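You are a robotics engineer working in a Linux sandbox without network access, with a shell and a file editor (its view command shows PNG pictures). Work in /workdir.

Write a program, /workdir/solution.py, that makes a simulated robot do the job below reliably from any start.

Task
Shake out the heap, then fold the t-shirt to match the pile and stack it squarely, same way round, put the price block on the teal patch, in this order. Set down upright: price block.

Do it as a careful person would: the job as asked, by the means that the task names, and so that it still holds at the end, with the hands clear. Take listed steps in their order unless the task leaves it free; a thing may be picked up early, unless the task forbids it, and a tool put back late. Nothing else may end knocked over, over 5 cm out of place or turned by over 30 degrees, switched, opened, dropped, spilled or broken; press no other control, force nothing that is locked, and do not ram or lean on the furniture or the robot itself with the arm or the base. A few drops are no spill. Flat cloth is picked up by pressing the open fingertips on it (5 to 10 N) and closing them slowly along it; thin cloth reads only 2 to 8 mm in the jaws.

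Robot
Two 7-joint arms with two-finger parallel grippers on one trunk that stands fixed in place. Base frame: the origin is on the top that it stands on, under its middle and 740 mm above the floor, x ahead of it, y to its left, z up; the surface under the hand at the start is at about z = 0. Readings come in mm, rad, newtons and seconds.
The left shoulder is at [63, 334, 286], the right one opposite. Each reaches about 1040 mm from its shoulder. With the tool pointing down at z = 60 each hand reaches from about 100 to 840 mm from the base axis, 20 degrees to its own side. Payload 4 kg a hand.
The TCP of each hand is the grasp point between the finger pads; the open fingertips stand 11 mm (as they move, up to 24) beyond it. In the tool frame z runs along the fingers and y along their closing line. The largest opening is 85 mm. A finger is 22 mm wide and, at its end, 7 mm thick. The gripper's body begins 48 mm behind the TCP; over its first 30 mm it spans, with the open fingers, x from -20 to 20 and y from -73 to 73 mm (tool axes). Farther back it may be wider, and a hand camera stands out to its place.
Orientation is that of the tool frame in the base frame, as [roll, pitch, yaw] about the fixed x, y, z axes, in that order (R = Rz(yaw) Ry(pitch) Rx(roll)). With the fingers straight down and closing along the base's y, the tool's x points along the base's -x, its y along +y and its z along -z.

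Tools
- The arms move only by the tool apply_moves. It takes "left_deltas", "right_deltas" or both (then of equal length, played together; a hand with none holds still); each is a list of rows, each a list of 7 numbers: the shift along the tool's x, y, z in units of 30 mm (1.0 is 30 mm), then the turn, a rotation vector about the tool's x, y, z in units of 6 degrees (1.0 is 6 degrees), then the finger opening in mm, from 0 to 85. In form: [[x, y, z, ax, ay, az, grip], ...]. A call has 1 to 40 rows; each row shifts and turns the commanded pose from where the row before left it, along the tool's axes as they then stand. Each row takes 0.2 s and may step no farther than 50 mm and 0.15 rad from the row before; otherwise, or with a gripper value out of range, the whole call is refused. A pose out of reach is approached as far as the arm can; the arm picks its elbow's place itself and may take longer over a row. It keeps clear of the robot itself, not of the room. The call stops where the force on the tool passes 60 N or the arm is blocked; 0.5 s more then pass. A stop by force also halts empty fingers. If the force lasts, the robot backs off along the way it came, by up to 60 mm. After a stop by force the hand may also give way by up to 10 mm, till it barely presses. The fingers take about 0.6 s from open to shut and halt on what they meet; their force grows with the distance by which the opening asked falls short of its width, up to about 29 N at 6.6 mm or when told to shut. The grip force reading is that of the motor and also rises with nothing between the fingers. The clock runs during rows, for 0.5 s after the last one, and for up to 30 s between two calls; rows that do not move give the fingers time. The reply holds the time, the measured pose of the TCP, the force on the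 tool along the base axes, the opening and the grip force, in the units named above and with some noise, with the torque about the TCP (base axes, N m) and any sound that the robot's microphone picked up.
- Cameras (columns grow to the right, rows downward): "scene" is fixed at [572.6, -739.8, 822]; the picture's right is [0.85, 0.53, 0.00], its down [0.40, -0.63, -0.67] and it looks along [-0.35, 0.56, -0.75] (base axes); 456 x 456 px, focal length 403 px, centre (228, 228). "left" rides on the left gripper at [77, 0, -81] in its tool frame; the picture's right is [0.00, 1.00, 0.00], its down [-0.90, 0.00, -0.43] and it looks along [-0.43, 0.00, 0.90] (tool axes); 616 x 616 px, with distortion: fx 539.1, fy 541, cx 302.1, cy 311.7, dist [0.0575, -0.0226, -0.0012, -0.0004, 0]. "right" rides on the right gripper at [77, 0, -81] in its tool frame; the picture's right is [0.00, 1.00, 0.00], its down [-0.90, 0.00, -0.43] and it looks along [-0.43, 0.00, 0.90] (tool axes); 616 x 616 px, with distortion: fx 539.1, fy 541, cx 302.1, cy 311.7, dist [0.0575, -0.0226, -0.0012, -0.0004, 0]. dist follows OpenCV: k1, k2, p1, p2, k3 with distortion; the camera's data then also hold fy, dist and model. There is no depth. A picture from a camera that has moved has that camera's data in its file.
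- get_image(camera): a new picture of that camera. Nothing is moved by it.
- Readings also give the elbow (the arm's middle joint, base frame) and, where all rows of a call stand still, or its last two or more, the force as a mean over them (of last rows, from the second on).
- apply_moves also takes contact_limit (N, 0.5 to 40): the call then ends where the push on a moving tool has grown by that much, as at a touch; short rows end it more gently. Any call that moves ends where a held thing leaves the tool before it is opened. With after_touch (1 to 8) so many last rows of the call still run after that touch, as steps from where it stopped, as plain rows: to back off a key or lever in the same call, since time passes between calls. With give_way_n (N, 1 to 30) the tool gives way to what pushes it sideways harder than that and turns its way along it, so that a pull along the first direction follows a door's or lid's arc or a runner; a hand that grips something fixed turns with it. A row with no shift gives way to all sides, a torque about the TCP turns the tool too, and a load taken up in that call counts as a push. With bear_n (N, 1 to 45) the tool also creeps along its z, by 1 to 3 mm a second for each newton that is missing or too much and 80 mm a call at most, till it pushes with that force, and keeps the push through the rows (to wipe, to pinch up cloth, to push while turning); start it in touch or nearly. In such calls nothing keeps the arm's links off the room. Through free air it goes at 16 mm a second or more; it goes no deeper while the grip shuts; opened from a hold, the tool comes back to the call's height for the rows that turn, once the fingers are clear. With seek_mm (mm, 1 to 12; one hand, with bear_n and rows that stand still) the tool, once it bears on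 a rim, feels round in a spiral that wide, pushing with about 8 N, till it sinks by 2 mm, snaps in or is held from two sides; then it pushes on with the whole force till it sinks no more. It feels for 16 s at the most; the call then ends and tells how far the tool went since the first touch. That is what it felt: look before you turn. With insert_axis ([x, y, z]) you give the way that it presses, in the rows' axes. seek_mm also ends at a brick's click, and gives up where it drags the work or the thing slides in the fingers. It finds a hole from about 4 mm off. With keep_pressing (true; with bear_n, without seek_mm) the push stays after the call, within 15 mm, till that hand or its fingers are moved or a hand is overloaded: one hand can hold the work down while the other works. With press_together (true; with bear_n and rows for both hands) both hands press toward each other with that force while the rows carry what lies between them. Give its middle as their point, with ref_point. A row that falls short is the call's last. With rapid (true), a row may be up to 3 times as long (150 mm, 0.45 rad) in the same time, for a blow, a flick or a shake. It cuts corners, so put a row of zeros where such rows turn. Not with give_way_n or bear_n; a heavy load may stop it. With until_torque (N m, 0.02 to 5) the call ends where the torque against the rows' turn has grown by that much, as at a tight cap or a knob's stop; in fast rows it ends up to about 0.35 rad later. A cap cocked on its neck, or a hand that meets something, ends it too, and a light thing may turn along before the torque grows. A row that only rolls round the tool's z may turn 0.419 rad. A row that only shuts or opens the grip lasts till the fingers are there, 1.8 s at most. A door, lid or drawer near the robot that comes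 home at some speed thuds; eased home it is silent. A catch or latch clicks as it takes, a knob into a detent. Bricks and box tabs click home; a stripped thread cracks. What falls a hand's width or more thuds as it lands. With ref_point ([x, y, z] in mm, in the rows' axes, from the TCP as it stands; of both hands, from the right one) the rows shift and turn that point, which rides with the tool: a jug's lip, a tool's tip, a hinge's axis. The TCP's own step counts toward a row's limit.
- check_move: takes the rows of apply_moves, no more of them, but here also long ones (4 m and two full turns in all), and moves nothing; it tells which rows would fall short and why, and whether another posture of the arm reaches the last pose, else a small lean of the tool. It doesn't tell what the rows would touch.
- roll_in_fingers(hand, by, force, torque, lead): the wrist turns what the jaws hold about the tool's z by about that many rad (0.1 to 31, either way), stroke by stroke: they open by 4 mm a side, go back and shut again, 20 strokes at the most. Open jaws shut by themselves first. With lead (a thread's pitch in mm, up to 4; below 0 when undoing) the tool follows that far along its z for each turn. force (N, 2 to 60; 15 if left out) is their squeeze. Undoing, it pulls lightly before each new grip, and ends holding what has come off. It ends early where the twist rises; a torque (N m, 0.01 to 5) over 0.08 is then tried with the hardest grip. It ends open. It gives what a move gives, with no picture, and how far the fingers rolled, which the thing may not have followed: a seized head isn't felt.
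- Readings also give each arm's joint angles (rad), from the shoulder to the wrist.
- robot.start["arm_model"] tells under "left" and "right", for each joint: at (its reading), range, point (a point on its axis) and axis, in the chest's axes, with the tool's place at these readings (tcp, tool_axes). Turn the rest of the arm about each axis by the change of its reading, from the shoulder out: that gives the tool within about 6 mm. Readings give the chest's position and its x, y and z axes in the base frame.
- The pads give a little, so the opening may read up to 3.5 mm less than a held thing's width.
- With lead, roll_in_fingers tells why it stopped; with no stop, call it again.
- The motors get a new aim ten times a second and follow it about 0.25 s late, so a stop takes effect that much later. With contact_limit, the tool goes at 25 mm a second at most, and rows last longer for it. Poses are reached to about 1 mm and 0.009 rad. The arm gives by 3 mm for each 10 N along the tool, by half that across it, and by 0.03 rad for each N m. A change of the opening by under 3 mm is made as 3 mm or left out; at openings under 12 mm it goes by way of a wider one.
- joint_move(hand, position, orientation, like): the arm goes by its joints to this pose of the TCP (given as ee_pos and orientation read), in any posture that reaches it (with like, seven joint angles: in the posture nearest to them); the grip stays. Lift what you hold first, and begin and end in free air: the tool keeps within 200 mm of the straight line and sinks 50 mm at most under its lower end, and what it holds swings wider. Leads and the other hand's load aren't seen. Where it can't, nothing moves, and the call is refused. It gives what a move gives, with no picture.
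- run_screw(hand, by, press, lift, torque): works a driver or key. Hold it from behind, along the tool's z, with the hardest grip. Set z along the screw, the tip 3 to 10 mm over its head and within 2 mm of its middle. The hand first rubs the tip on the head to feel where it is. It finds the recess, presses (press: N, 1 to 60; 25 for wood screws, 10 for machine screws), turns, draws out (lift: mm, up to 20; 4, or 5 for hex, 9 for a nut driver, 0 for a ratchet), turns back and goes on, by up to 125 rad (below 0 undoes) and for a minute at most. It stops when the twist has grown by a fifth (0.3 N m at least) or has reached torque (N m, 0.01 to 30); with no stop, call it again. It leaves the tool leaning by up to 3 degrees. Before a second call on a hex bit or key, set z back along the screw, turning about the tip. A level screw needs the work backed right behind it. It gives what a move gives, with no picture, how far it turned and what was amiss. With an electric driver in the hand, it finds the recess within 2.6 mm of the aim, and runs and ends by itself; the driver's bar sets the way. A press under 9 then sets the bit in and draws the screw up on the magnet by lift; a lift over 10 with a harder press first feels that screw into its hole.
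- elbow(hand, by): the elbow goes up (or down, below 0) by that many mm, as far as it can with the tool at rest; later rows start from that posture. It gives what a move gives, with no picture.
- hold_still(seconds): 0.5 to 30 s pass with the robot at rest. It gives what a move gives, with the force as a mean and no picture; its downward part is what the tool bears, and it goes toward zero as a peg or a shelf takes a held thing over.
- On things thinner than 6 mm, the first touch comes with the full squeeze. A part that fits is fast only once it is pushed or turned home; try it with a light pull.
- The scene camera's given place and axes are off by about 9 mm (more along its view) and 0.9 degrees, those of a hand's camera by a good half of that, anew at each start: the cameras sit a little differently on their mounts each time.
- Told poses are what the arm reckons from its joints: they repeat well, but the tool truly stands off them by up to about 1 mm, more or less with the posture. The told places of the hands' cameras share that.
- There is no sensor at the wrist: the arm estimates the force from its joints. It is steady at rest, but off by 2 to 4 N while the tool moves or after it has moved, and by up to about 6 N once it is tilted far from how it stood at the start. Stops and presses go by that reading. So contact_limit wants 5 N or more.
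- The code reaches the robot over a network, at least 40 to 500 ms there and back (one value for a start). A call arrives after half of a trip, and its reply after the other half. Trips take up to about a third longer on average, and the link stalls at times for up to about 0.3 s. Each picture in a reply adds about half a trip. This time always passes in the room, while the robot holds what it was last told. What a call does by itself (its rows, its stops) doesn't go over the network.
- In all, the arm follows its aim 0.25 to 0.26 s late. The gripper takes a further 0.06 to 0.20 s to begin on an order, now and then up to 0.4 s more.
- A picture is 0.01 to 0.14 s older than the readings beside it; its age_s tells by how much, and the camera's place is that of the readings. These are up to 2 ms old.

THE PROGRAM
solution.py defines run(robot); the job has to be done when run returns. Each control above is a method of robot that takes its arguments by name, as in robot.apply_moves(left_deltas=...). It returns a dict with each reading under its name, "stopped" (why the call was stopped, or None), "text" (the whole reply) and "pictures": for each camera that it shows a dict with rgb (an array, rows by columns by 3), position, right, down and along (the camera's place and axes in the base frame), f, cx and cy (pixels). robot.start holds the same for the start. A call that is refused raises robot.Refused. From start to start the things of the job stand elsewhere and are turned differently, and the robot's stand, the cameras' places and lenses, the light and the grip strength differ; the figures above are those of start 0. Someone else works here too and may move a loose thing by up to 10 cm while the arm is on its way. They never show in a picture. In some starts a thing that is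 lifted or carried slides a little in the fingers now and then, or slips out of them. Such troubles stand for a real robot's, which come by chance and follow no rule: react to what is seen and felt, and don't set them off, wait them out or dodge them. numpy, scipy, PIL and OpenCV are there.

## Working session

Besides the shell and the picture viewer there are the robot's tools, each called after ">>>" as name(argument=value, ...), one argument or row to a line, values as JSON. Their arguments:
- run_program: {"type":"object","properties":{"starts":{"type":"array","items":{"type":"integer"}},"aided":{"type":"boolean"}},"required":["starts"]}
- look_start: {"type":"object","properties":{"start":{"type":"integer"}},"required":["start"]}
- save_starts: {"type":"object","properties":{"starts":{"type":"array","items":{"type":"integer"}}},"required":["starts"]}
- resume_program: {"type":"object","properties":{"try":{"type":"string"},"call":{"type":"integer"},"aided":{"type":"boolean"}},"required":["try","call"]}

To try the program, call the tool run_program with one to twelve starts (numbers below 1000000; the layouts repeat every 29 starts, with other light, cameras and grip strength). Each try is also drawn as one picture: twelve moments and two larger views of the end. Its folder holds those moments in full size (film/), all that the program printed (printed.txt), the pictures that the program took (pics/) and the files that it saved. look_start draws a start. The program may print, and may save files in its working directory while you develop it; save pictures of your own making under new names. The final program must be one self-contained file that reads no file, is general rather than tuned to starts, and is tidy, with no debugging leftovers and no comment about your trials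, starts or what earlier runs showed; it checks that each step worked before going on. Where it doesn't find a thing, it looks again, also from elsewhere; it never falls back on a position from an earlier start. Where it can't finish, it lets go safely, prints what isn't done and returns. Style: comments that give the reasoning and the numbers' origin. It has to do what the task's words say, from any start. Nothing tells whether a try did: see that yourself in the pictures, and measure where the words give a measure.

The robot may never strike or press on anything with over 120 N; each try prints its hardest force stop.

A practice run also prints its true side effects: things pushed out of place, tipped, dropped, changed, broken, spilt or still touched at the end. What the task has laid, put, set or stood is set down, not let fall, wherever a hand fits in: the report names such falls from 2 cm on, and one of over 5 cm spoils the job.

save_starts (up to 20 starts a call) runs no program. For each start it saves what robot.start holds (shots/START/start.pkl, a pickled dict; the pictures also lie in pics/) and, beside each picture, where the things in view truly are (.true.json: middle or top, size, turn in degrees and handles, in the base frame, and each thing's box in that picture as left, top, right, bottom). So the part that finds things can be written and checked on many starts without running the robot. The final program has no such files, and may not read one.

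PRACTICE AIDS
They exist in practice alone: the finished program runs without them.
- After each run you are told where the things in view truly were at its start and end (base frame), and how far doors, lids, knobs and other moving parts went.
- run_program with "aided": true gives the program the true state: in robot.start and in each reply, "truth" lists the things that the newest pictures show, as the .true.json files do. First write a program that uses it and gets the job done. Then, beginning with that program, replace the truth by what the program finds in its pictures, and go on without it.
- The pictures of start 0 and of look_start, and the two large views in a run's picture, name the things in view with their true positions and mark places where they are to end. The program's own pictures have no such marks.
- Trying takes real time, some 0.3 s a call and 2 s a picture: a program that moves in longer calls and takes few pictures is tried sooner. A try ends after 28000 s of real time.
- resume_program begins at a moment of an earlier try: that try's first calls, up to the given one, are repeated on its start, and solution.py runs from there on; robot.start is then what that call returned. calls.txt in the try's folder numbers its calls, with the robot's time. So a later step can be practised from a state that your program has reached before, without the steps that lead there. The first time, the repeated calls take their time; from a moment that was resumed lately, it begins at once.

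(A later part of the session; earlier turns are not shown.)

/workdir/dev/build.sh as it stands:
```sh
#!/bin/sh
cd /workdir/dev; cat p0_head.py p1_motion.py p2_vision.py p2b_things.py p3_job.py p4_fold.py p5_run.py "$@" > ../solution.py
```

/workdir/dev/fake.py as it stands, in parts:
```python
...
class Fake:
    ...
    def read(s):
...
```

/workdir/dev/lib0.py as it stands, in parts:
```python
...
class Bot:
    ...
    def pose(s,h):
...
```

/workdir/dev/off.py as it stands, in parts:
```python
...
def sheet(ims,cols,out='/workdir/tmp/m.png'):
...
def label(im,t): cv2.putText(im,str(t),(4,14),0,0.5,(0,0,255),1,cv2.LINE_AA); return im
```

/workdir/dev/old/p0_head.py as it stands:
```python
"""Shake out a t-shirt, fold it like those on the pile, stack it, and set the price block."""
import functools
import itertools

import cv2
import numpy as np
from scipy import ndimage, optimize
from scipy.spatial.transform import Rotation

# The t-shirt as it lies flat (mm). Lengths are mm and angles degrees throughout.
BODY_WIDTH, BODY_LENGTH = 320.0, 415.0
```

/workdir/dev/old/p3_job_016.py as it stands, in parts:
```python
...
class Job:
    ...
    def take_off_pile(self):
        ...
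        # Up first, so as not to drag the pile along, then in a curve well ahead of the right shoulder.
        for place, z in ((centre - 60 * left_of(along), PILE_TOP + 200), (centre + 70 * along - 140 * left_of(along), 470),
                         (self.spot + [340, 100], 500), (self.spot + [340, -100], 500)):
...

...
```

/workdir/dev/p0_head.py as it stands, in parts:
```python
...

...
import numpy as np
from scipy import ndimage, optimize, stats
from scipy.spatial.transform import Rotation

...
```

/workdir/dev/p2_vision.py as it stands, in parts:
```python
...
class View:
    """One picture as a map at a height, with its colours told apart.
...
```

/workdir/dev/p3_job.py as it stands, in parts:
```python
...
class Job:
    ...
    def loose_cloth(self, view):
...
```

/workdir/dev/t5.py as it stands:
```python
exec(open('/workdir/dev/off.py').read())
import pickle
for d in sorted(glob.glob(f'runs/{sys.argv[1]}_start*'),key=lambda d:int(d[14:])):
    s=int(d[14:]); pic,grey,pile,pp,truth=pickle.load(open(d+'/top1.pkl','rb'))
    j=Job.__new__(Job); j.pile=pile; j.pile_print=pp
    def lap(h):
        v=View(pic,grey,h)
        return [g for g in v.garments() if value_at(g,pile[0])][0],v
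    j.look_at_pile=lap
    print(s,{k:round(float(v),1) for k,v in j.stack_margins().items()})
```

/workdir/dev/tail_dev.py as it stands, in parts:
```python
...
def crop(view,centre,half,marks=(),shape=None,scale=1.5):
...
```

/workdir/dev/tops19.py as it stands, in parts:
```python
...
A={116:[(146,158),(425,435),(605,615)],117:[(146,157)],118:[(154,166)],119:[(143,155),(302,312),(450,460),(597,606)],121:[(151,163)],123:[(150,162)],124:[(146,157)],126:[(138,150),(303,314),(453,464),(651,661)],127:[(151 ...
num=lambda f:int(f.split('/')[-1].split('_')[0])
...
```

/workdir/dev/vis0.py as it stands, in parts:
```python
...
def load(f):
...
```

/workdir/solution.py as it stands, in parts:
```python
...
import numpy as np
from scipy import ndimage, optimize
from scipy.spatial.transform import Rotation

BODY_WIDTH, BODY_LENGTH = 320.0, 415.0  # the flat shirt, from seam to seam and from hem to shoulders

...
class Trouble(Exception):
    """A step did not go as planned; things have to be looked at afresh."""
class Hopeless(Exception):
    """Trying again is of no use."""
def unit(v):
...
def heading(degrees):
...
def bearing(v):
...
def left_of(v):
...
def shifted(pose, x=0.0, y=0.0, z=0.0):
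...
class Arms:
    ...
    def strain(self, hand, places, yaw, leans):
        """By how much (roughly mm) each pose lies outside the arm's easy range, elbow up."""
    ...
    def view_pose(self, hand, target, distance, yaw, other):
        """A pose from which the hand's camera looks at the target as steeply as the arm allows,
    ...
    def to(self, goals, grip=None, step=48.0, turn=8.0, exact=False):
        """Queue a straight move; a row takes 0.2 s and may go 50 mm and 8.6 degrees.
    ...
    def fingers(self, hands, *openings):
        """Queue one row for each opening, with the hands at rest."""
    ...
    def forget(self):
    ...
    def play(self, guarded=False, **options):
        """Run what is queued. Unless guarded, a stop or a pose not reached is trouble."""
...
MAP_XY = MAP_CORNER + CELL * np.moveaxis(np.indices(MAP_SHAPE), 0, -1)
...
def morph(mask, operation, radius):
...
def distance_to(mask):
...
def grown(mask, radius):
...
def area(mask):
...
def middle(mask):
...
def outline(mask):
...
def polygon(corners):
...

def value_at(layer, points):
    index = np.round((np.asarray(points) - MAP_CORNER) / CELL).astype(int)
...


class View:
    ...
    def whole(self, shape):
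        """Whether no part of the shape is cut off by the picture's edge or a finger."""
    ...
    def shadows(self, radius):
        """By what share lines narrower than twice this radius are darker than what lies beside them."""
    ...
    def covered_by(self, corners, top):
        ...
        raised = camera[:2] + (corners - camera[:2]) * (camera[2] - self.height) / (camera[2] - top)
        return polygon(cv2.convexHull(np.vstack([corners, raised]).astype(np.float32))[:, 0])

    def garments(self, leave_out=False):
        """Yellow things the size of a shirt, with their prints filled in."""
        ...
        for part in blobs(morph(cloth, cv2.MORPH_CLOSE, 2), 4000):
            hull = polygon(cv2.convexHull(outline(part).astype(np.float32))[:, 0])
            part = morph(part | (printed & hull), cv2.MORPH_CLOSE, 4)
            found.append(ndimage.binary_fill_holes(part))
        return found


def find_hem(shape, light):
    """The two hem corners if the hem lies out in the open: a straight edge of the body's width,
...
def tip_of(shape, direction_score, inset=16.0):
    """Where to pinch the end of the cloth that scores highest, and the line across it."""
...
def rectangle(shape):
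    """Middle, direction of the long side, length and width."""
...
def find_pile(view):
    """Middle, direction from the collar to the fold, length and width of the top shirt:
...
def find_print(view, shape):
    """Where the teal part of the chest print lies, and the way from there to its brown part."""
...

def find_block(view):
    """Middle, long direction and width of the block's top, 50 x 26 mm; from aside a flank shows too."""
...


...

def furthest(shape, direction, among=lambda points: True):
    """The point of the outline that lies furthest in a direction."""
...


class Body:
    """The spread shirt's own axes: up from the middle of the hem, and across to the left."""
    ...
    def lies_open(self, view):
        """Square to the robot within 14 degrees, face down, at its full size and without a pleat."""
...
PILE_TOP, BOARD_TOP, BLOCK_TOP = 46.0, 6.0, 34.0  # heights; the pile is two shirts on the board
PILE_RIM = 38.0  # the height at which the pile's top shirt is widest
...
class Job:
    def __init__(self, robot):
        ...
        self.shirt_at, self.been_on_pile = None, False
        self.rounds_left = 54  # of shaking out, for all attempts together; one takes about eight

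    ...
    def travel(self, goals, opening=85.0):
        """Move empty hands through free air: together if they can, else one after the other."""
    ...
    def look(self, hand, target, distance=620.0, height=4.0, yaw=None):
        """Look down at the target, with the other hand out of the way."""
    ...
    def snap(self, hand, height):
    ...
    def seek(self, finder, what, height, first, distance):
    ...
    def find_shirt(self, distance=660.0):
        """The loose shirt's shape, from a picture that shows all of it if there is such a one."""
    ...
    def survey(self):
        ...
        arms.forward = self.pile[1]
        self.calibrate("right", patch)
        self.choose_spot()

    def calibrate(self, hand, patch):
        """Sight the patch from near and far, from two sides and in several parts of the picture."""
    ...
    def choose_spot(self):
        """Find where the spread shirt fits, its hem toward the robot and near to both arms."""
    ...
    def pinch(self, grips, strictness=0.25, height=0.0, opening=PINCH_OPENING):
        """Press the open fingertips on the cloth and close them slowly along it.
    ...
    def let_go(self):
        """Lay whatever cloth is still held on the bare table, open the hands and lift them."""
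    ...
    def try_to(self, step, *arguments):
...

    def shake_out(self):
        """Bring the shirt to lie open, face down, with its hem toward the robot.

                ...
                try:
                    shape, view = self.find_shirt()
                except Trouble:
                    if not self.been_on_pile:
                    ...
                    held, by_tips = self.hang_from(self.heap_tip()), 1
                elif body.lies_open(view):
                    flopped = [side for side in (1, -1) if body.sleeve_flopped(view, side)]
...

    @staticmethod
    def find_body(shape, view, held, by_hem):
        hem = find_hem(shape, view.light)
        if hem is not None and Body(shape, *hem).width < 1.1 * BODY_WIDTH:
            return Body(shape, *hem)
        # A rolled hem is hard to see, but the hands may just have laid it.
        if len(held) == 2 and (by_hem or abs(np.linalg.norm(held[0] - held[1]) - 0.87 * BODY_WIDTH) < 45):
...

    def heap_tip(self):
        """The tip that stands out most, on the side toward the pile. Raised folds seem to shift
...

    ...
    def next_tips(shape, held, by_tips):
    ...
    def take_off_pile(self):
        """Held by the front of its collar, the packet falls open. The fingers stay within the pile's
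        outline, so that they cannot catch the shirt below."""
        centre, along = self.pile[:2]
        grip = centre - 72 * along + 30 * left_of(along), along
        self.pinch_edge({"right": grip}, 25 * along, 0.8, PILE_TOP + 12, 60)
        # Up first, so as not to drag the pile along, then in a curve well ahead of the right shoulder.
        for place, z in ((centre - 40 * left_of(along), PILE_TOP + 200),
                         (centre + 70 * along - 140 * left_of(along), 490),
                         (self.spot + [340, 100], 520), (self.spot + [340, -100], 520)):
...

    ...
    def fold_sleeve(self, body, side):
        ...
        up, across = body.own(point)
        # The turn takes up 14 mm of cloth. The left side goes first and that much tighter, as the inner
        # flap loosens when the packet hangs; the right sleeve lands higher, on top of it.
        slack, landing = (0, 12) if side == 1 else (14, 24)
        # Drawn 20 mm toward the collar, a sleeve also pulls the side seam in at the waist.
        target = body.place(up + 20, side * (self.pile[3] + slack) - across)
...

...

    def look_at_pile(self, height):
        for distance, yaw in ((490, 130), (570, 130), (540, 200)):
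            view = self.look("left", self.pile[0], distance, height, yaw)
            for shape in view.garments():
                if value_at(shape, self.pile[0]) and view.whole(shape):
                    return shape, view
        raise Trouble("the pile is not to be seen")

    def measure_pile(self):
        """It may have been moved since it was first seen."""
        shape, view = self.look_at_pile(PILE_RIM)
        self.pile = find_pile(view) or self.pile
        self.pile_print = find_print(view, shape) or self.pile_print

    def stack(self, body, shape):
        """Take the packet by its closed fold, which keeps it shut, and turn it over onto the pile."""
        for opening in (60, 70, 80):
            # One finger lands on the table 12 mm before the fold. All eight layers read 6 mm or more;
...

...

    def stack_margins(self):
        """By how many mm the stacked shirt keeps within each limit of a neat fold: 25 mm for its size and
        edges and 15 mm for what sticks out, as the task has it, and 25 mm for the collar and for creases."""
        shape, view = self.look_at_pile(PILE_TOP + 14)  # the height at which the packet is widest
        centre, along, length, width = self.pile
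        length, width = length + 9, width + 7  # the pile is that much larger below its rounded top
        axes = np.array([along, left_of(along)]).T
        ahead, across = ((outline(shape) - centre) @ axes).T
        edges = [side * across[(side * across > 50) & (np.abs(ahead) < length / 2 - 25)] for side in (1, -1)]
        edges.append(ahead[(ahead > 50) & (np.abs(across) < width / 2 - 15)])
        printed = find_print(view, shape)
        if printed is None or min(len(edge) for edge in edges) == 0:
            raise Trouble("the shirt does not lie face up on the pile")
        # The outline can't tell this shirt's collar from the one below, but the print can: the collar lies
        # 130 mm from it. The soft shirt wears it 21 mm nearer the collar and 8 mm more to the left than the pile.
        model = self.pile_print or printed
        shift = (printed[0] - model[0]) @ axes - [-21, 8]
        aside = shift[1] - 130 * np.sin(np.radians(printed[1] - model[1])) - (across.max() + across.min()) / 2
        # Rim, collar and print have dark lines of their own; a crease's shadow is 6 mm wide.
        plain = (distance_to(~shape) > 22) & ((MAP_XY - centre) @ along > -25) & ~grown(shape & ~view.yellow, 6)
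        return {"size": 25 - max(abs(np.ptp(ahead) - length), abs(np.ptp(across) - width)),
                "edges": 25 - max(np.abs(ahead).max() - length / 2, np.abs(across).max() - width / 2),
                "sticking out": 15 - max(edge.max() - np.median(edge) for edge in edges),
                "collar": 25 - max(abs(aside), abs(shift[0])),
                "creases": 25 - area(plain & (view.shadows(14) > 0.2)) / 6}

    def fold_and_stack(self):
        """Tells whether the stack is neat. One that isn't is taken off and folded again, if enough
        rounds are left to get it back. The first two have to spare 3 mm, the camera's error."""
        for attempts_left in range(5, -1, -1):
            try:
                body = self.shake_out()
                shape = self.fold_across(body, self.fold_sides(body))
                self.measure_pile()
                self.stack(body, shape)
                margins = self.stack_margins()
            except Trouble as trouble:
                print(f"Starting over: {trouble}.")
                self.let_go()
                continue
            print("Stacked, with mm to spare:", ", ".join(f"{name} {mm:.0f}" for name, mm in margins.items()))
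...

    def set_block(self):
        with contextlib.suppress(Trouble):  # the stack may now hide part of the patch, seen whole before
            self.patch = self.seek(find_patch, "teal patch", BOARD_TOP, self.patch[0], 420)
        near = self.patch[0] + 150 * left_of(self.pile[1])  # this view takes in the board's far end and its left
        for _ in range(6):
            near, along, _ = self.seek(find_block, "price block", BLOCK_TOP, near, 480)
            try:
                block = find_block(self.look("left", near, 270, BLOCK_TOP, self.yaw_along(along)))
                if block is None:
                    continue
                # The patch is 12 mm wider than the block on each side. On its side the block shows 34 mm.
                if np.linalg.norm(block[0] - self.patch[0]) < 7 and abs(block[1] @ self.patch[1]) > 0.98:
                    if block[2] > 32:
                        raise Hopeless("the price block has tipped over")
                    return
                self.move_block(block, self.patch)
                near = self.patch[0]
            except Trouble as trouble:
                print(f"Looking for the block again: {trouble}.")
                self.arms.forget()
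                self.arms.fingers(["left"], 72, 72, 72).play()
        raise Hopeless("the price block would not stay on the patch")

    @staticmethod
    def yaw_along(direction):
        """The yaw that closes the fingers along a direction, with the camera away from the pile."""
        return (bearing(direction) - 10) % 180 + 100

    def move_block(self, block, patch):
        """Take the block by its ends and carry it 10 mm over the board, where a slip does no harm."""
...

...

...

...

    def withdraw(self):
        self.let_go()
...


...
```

```bash
cd /workdir; cat > /tmp/ed.py <<'E'
def edit(p,*pairs):
    p='/workdir/dev/'+p+'.py'; s=open(p).read()
    for old,new in pairs:
        assert s.count(old)==1,(p,old[:60],s.count(old)); s=s.replace(old,new)
    open(p,'w').write(s)
def between(p,a,b):
    s=open('/workdir/dev/'+p+'.py').read(); i=s.index(a); return s[i:s.index(b,i)] if b else s[i:]
E
python3 - <<'E'
exec(open('/tmp/ed.py').read())
edit('p0_head',("from scipy import ndimage, optimize, stats\n","from scipy import ndimage, optimize\n"),
 ("import Rotation\n","import Rotation\nfrom scipy.stats import theilslopes\n"))

edit('p2b_things',("def find_block(view):",'''def find_patch_again(view, near):
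    """The same once the block may stand on the patch and the stack may hide half its width:
    from all the teal that is no shirt's print, within 100 mm of where the patch was."""
    teal = morph(view.teal, cv2.MORPH_OPEN, 2) & (np.linalg.norm(MAP_XY - near, axis=-1) < 150)
    for shape in view.garments():
        teal &= ~shape
    if area(teal) < 600:
        return None
    centre, along, length, width = rectangle(hull_of(MAP_XY[teal]))
    return (centre, along) if 68 < length < 95 and 24 < width < 62 else None


def find_block(view):'''),
 ("def furthest(shape, direction",'''def straightness(along, out):
    """By how much an edge runs askew from end to end, and by how much its worst bump stands out of that line."""
    slope = theilslopes(out, along).slope
    off_line = out - slope * along
    return abs(slope) * np.ptp(along), off_line.max() - np.percentile(off_line, 25)


def furthest(shape, direction'''))
edit('p2_vision',("def value_at(layer, points):",'''def hull_of(points):
    return polygon(cv2.convexHull(np.asarray(points, np.float32))[:, 0])


def value_at(layer, points):'''),
 ("return polygon(cv2.convexHull(np.vstack([corners, raised]).astype(np.float32))[:, 0])","return hull_of(np.vstack([corners, raised]))"),
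 ("""            hull = polygon(cv2.convexHull(outline(part).astype(np.float32))[:, 0])
            part = morph(part | (printed & hull), cv2.MORPH_CLOSE, 4)
""","""            part = morph(part | (printed & hull_of(outline(part))), cv2.MORPH_CLOSE, 4)
"""))

edit('p3_job',
 ("self.rounds_left = 54  # of shaking out, for all attempts together; one takes about eight",
  "self.rounds_left = 42  # of shaking out, for all attempts together; one takes six to twelve"),
 ("""        self.calibrate("right", patch)
        self.choose_spot()
""","""        self.calibrate("right", patch)
        self.measure_pile()
        self.choose_spot()
"""),
 ("    def shake_out(self):\n","    def shake_out(self, stacked):\n"),
 (between('p3_job',"                try:\n                    shape, view = self.find_shirt()","                elif body.lies_open(view):"),
'''                shape = None
                if not stacked:
                    with contextlib.suppress(Trouble):
                        shape, view = self.find_shirt()
                if shape is None:
                    stacked = False
                    if self.been_on_pile:
                        held, by_tips, by_hem = self.take_off_pile(), 1, 0
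                    continue
                body = self.find_body(shape, view, held, by_hem > 0)
                by_tips, by_hem = (by_tips + 1, 0) if body is None else (0, by_hem + 1)
                if body is None:
                    on_table = shape & (MAP_XY[..., 0] < self.edge)
                    sleeve = self.sleeve_by_print(on_table, view)
                    if sleeve is None and held and by_tips < 7:
                        held = self.spread(*self.next_tips(on_table, held, by_tips))
                    else:
                        held, by_tips = self.hang_from(sleeve or self.heap_tip()), 1
'''),
 (between('p3_job',"        hem = find_hem(shape, view.light)\n        if hem is not None and Body","        # A rolled hem"),
'''        """None unless the hem is ready to be taken. Lying sideways it has a corner that was just
        pinched, and a tuck there would be caught in the next pinch."""
        hem = find_hem(shape, view.light)
        if hem is not None and Body(shape, *hem).width < 1.1 * BODY_WIDTH:
            body = Body(shape, *hem)
            return body if abs(body.up[0]) > 0.6 else None
'''),
 ("    def heap_tip(self):",'''    def sleeve_by_print(self, shape, view):
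        """If the shirt lies mostly open and shows its whole print (2900 square mm of teal), that tells
        which tip is the wearer's left sleeve. Shaken out from this one, the shirt ends face down."""
        printed = find_print(view, shape)
        if printed is None or area(shape & view.teal) < 2200 or area(shape) < 0.65 * BODY_WIDTH * BODY_LENGTH:
            return None
        down = heading(bearing(self.pile[1]) + printed[1] - self.pile_print[1])
        return tip_of(shape, lambda p: p @ (left_of(down) - 0.6 * down))

    def heap_tip(self):'''),
 ('''        """Held by the front of its collar, the packet falls open. The fingers stay within the pile's
        outline, so that they cannot catch the shirt below."""
''','''        """Held by the front of its collar, the packet falls open; held on the wearer's right, it next
        comes to show its print. The fingers stay within the pile's outline, so as not to catch the shirt below."""
'''),
 ("grip = centre - 72 * along + 30 * left_of(along), along","grip = centre - 72 * along - 36 * left_of(along), along"),
 ("((centre - 40 * left_of(along), PILE_TOP + 200),","((centre - 60 * left_of(along), PILE_TOP + 200),"),
 ("(centre + 70 * along - 140 * left_of(along), 490),","(centre + 70 * along - 140 * left_of(along), 490),"),
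)

edit('p4_fold',
 (between('p4_fold',"        # The turn takes up 14 mm of cloth.","        # Drawn 20 mm"),
'''        # The turn takes up 8 mm of cloth. The left side goes first and a little looser, or it drags
        # a pleat into the back; the right sleeve lands higher, on top of it.
        slack, landing = (12, 12) if side == 1 else (8, 24)
'''),
 (between('p4_fold',"    def look_at_pile(self, height):","    def stack(self, body, shape):"),
'''    def look_at_pile(self, height):
        """The right camera can come straight above the pile, from where its flanks don't show."""
        for hand, distance, yaw in (("right", 490, 165), ("right", 570, 200), ("left", 540, 130)):
            with contextlib.suppress(Trouble):
                view = self.look(hand, self.pile[0], distance, height, yaw)
                for shape in view.garments():
                    if np.linalg.norm(middle(shape) - self.pile[0]) < 120 and view.whole(shape):
                        return shape, view
        raise Trouble("the pile is not to be seen")

    def measure_pile(self):
        """It may have been moved since it was last seen."""
        shape, view = self.look_at_pile(PILE_RIM)
        self.pile = find_pile(view) or self.pile
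        self.pile_print = find_print(view, shape) or self.pile_print

'''),
 (between('p4_fold',"    def stack_margins(self):",None),
'''    def stack_margins(self):
        """By how many mm the stacked shirt keeps within each limit of a neat fold: 25 mm for its size and
        edges and 15 mm for what sticks out, as the task has it; 25 mm for the collar and for creases,
        and 20 mm for how far an edge's ends are from square."""
        shape, view = self.look_at_pile(PILE_TOP + 14)  # the height at which the packet is widest
        centre, along, length, width = self.pile
        length, width = length + 9, width + 7  # the pile is that much larger below its rounded top
        axes = np.array([along, left_of(along)]).T
        ahead, across = ((outline(shape) - centre) @ axes).T
        printed, edges = find_print(view, shape), []
        # Both sides and the fold, without their rounded corners.
        for run_of, out, half in ((ahead, across, length / 2 - 25), (ahead, -across, length / 2 - 25),
                                  (across, ahead, width / 2 - 15)):
            edge = (out > 50) & (np.abs(run_of) < half)
            if printed is None or edge.sum() < 30:
                raise Trouble("the shirt does not lie face up on the pile")
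            edges.append(straightness(run_of[edge], out[edge]))
        skew, bump = np.max(edges, 0)
        # The outline can't tell this shirt's collar from the one below, but the print can: the collar lies
        # 130 mm from it. The soft shirt wears it 21 mm nearer the collar and 8 mm more to the left than the pile.
        model = self.pile_print or printed
        shift = (printed[0] - model[0]) @ axes - [-21, 8]
        aside = shift[1] - 130 * np.sin(np.radians(printed[1] - model[1])) - (across.max() + across.min()) / 2
        # Rim, collar and print have dark lines of their own; a crease's shadow is 6 mm wide.
        plain = (distance_to(~shape) > 22) & ((MAP_XY - centre) @ along > -25) & ~grown(shape & ~view.yellow, 6)
        return {"size": 25 - max(abs(np.ptp(ahead) - length), abs(np.ptp(across) - width)),
                "edges": 25 - max(np.abs(ahead).max() - length / 2, np.abs(across).max() - width / 2),
                "sticking out": 15 - bump,
                "square": 20 - skew / 2,
                "collar": 25 - max(abs(aside), abs(shift[0])),
                "creases": 25 - area(plain & (view.shadows(14) > 0.2)) / 6}

    def fold_and_stack(self):
        """Tells whether the stack is neat. One that isn't is taken off and folded again, if enough
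        rounds are left to get it back. The first two have to spare 2 mm, the camera's error."""
        margins = None
        for attempts_left in range(4, -1, -1):
            try:
                body = self.shake_out(stacked=margins is not None)
                shape = self.fold_across(body, self.fold_sides(body))
                self.measure_pile()
                self.stack(body, shape)
                margins = self.stack_margins()
            except Trouble as trouble:
                print(f"Starting over: {trouble}.")
                self.let_go()
                margins = None
                continue
            print("Stacked, with mm to spare:", ", ".join(f"{name} {mm:.0f}" for name, mm in margins.items()))
            least = min(margins.values())
            if least > (2 if attempts_left > 2 else 0) or not attempts_left or self.rounds_left < 14:
                return least > 0
        raise Hopeless("the last attempt did not end on the pile")
'''))

edit('p5_run',
 (between('p5_run',"    def set_block(self):","    @staticmethod"),
'''    def set_block(self):
        """Block and patch are both looked for afresh each time, as either may have been moved."""
        near = self.patch[0] + 150 * left_of(self.pile[1])  # this view takes in the board's far end and its left
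        for _ in range(6):
            beyond = self.patch[0] + 50 * self.pile[1]  # from there the stack hides least of the patch
            self.patch = self.seek(lambda view: find_patch_again(view, self.patch[0]),
                                   "teal patch", BOARD_TOP, beyond, 420)
            near, along, _ = self.seek(find_block, "price block", BLOCK_TOP, near, 480)
            try:
                block = find_block(self.look("left", near, 270, BLOCK_TOP, self.yaw_along(along)))
                if block is None:
                    continue
                # The patch is 12 mm wider than the block on each side. On its side the block shows 34 mm.
                if np.linalg.norm(block[0] - self.patch[0]) < 7 and abs(block[1] @ self.patch[1]) > 0.98:
                    if block[2] > 32:
                        raise Hopeless("the price block has tipped over")
                    return
                self.move_block(block)
                near = self.patch[0]
            except Trouble as trouble:
                print(f"Looking for the block again: {trouble}.")
                self.arms.forget()
                self.try_to(self.let_go_of_block)
        raise Hopeless("the price block would not stay on the patch")

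'''),
 (between('p5_run',"    def move_block(self, block, patch):","    def withdraw(self):"),
'''    def move_block(self, block):
        """Take the block by its ends and carry it 10 mm over the board, where a slip does no harm."""
        arms, (place, lengthwise, _) = self.arms, block
        height = BLOCK_TOP - 3  # the fingertips then end 10 mm above the table

        def at(point, z, direction, tilt):
            yaw = self.yaw_along(lengthwise) + (bearing(direction) - bearing(lengthwise) + 90) % 180 - 90
            return np.array([*point, z, yaw, *(tilt * heading(yaw))])

        # The tool keeps one tilt throughout, so that the block stays upright.
        def cost(tilt):
            ends = at(place, height, lengthwise, tilt), at(self.patch[0], height, self.patch[1], tilt)
            return 5 * sum(arms.strain("left", end[:3], end[3], end[4:]) for end in ends) + abs(tilt)

        tilt = min(range(-30, 31, 2), key=cost)
        arms.to({"left": at(place, BLOCK_TOP + 30, lengthwise, tilt)}, 72).play()
        self.try_to(self.watch_patch, at(self.patch[0], height, self.patch[1], tilt))
        arms.to({"left": at(place, height, lengthwise, tilt)}, step=5).play(guarded=True, contact_limit=8)
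        if arms.pose["left"][2] > height + 5:
            raise Trouble("the fingers met something")
        arms.fingers(["left"], 56, 48, 40, 40).play()  # 10 mm under its length gives the full squeeze
        if not 44 < arms.width("left") < 54:
            raise Trouble("the block is not in the fingers")
        height += BOARD_TOP + 10
        arms.to({"left": at(place, height, lengthwise, tilt)}, step=25).play()
        # Round the pile: first out to the patch's distance, then sideways. If the board is moved meanwhile,
        # the pile may come into the way, so the patch is checked every 70 mm; half hidden, it seems 20 mm off.
        for _ in range(12):
            seen = find_patch_again(self.snap("right", BOARD_TOP), self.patch[0])
            if seen and np.linalg.norm(seen[0] - self.patch[0]) > 20:
                self.patch = seen
            way = self.patch[0] - place
            if way @ self.pile[1] > 3:
                way = (way @ self.pile[1]) * self.pile[1]
            place = place + unit(way) * min(np.linalg.norm(way), 70)
            arms.to({"left": at(place, height, self.patch[1], tilt)}, step=25).play()
            if np.linalg.norm(self.patch[0] - place) < 1:
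                break
        self.let_go_of_block()

    def watch_patch(self, left_pose):
        """Bring the right camera to where it sees the patch past the left hand and the stack."""
        target = self.patch[0] + 40 * self.pile[1] - 130 * left_of(self.pile[1])
        self.travel({"right": self.arms.view_pose("right", np.array([*target, BOARD_TOP]), 540, 165, left_pose)})

    def let_go_of_block(self):
        """If it is held, first lower it till it touches, be it the board or the table."""
        arms = self.arms
        if arms.grip["left"] < 44 < arms.width("left"):
            arms.to({"left": shifted(arms.end["left"], z=BLOCK_TOP - 4 - arms.end["left"][2])}, step=1.5, exact=True)
            arms.play(guarded=True, contact_limit=6)
        arms.fingers(["left"], 50, 60, 72, 72).to({"left": shifted(arms.end["left"], z=70)}, step=25).play()

'''))
E
sh dev/build.sh; awk 'length>120{print FNR": "length}' solution.py; python3 -c "import ast;ast.parse(open('solution.py').read())"; python3 dev/t5.py 018; grep -n -B3 "    # ----- the price block" solution.py
```

```text
4 {'size': 17.2, 'edges': 18.7, 'sticking out': 6.8, 'square': 11.3, 'collar': 5.6, 'creases': 25.0}
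6 {'size': 18.1, 'edges': 12.7, 'sticking out': 8.6, 'square': 4.5, 'collar': 16.9, 'creases': 25.0}
9 {'size': 8.0, 'edges': 14.5, 'sticking out': 5.6, 'square': 9.6, 'collar': 18.5, 'creases': 25.0}
13 {'size': 14.2, 'edges': 16.7, 'sticking out': 5.0, 'square': 15.6, 'collar': 2.0, 'creases': 25.0}
15 {'size': 12.0, 'edges': 10.5, 'sticking out': 10.9, 'square': 5.0, 'collar': 15.9, 'creases': 25.0}
18 {'size': 9.5, 'edges': 6.9, 'sticking out': 6.7, 'square': 3.5, 'collar': 21.4, 'creases': 25.0}
19 {'size': 15.8, 'edges': 3.3, 'sticking out': 9.0, 'square': 17.4, 'collar': -14.5, 'creases': 25.0}
20 {'size': 16.0, 'edges': 17.5, 'sticking out': 3.8, 'square': 15.3, 'collar': 20.1, 'creases': 25.0}
21 {'size': 15.6, 'edges': 14.0, 'sticking out': 1.0, 'square': 2.4, 'collar': 15.8, 'creases': 9.7}
23 {'size': 13.8, 'edges': 19.2, 'sticking out': 5.6, 'square': 12.3, 'collar': 1.4, 'creases': 25.0}
25 {'size': 19.2, 'edges': 13.9, 'sticking out': 7.2, 'square': 14.5, 'collar': 12.5, 'creases': 25.0}
28 {'size': 18.2, 'edges': 20.5, 'sticking out': 7.6, 'square': 14.8, 'collar': 6.7, 'creases': 25.0}
1336-                return least > 0
1337-        raise Hopeless("the last attempt did not end on the pile")
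1338-
1339:    # ----- the price block
```

```bash
cd /workdir; python3 - <<'E'
exec(open('/tmp/ed.py').read())
edit('p3_job',("""        if printed is None or area(shape & view.teal) < 2200 or area(shape) < 0.65 * BODY_WIDTH * BODY_LENGTH:
            return None
""","""        if not (printed and self.pile_print and area(shape & view.teal) > 2200
                and area(shape) > 0.65 * BODY_WIDTH * BODY_LENGTH):
            return None
"""))
E
sh dev/build.sh; cat > dev/t8.py <<'E'
__name__='x'
exec(open('/workdir/dev/tops19.py').read())
I=lambda v:[int(round(float(x))) for x in v]
for d in sorted(glob.glob('runs/019_start*')+glob.glob('runs/018_start*')):
    s=int(d[14:]); T=json.load(open(f'shots/{s%29}/pics/000_scene.true.json'))['things']; P=[t for t in T if 'teal' in t['name']][0]; c=np.array(P['top'][:2])
    fs=sorted(glob.glob(d+'/pics/*_left.png'),key=num); g=View(load(fs[0])).grey; r=[]
    for f in fs[-5:]:
        v=View(load(f),g,6.); p=find_patch_again(v,c); r.append(None if p is None else I([*(p[0]-c),(bearing(p[1])-P['yaw']+90)%180-90]))
    print(d[5:],r)
E
python3 dev/t8.py
cat > dev/t9.py <<'E'
__name__='x'
exec(open('/workdir/dev/tops19.py').read())
ims=[]
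for s,L in A.items():
    d=f'runs/019_start{s}'; rs=sorted(glob.glob(d+'/pics/*_right.png'),key=num); g=View(load(rs[1])).grey
    v=View(load(f'{d}/pics/{L[0][0]:03d}_left.png'),None,38.); j=Job.__new__(Job); j.pile=find_pile(v)
    j.pile_print=find_print(v,[x for x in v.garments() if value_at(x,j.pile[0])][0])
    T=json.load(open(f'shots/{s%29}/pics/000_scene.true.json'))['things']; e=[t for t in T if 'block' in t['name']][0]['centre'][0]+56
    j.edge=724 if s==126 else 524 if e<540 else 624
    for f in rs[9:]:
        v=View(load(f),g); sh=j.loose_cloth(v)
        if not sh or area(sh[0])<80000: continue
        h=find_hem(sh[0],v.light); b=j.find_body(sh[0],v,[],False)
        t=j.sleeve_by_print(sh[0]&(MAP_XY[...,0]<j.edge),v)
        if (b is None and t is not None) or (h is not None and b is None):
            ims.append(label(crop(v,middle(sh[0]),330,[(t[0],(0,0,255))] if t else [],scale=.6),f'{s} {num(f)} hem {h is not None}'))
sheet(ims,8)
E
python3 dev/t9.py
```

```text
018_start13 [[0, 7, -2], [2, 12, -2], [-2, 13, -2], [0, 7, -2], [-5, 5, -2]]
018_start15 [[1, -4, 2], [1, -5, 2], [2, -1, -1], [1, -5, 2], [2, -2, -1]]
018_start18 [[0, 4, -2], [-1, 4, -2], None, [1, 2, -2], [-2, 2, -2]]
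018_start19 [[2, 4, 0], [6, 5, 0], None, [2, 5, 0], [0, 3, 0]]
018_start20 [[8, -8, 2], [9, -11, 2], None, [9, -10, 2], [9, 0, 2]]
018_start21 [[5, 1, 2], [6, 3, 2], None, [5, 1, 2], [3, 2, 2]]
018_start23 [[4, -4, -1], [4, -6, -1], None, [4, -4, -1], [4, 0, -1]]
018_start25 [[-2, 0, 0], [-1, 2, -3], [-1, 1, -3], [-3, 0, -3], [-3, 0, -3]]
018_start28 [[6, 5, -1], [5, 7, -1], [0, 10, -2], [6, 5, -1], [1, 7, -1]]
018_start4 [[4, -1, 0], [5, 1, 0], None, [5, 0, 0], [3, 1, 0]]
018_start6 [[-3, -4, 3], [-3, -4, 3], None, [-2, -5, 0], [0, -6, 0]]
018_start9 [[-2, -1, 1], [-2, -5, 1], None, [-1, -1, 1], [1, -3, 1]]
019_start116 [[3, 5, -1], [3, 6, -1], [3, 3, -1], [1, 4, -1], [1, 4, -1]]
019_start117 [[1, 0, 2], [1, 1, 2], None, [-45, -15, -2], [-48, -14, -2]]
019_start118 [[3, 0, 0], [4, -5, 3], None, [4, -1, 3], [2, 3, 3]]
019_start119 [[-4, -1, -3], [-2, -2, 1], None, [-4, -1, -3], [-1, -4, 1]]
019_start121 [[3, 14, -4], [3, 15, 0], [-6, 10, 0], [3, 15, 0], [-7, 10, -4]]
019_start123 [[5, 2, 0], None, [6, 1, 0], [4, 2, 0], [2, 3, 0]]
019_start124 [[2, 2, -1], [4, 1, -1], None, [2, 1, -1], [0, 3, -1]]
019_start126 [[-3, 0, 0], [-5, 0, 0], None, [-1, 2, -5], [1, -1, 0]]
019_start127 [[5, -3, 0], [3, -3, 0], None, [5, -3, 0], [5, 3, 0]]
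019_start128 [[2, -11, -1], [4, -9, -1], None, [2, -12, -1], [3, -12, -2]]
019_start130 [[3, -1, 1], [2, -2, 1], None, [2, -2, 1], [1, 0, 1]]
019_start132 [[6, -6, -1], [7, -6, -1], None, [6, -6, -1], [2, -6, -1]]
```

View /workdir/tmp/m.png

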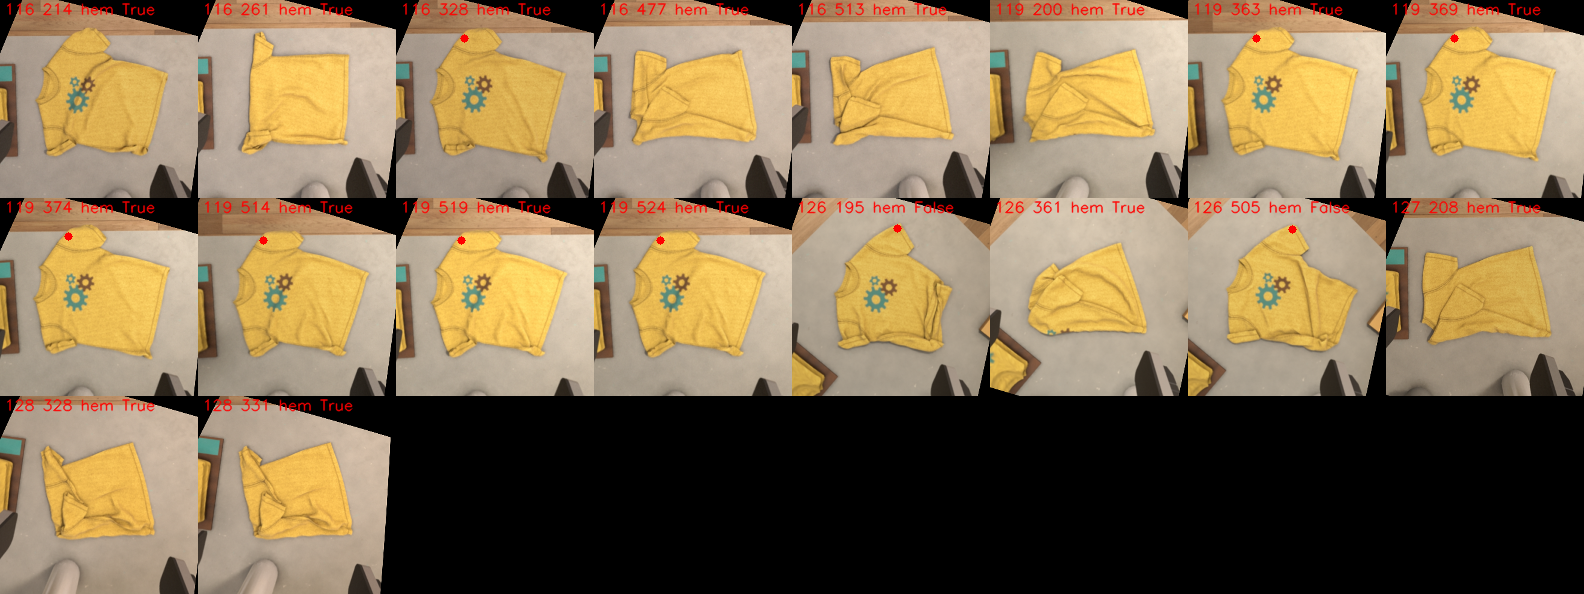

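```bash
cd /workdir; ls; ls dev; wc -l solution.py; cat dev/build.sh
```

```text
dev
pics
runs
shots
solution.py
start0
tmp
build.sh
e1.py
e10.py
e11.py
e12.py
e13.py
e2.py
e3.py
e4.py
e5.py
e6.py
e7.py
e8.py
e9.py
fake.py
ids.py
kin.py
last.py
lib0.py
lib1.py
m19.py
m19b.py
mont.py
off.py
old
p0_head.py
p1_motion.py
p2_vision.py
p2b_things.py
p3_job.py
p4_fold.py
p5_run.py
seq19.py
sheet.py
steps19.py
steps19b.py
t3.py
t5.py
t6.py
t7.py
t8.py
t9.py
tail_dev.py
tail_log.py
tops.py
tops19.py
vis0.py
zoom.py
1448 solution.py
#!/bin/sh
cd /workdir/dev; cat p0_head.py p1_motion.py p2_vision.py p2b_things.py p3_job.py p4_fold.py p5_run.py "$@" > ../solution.py
```

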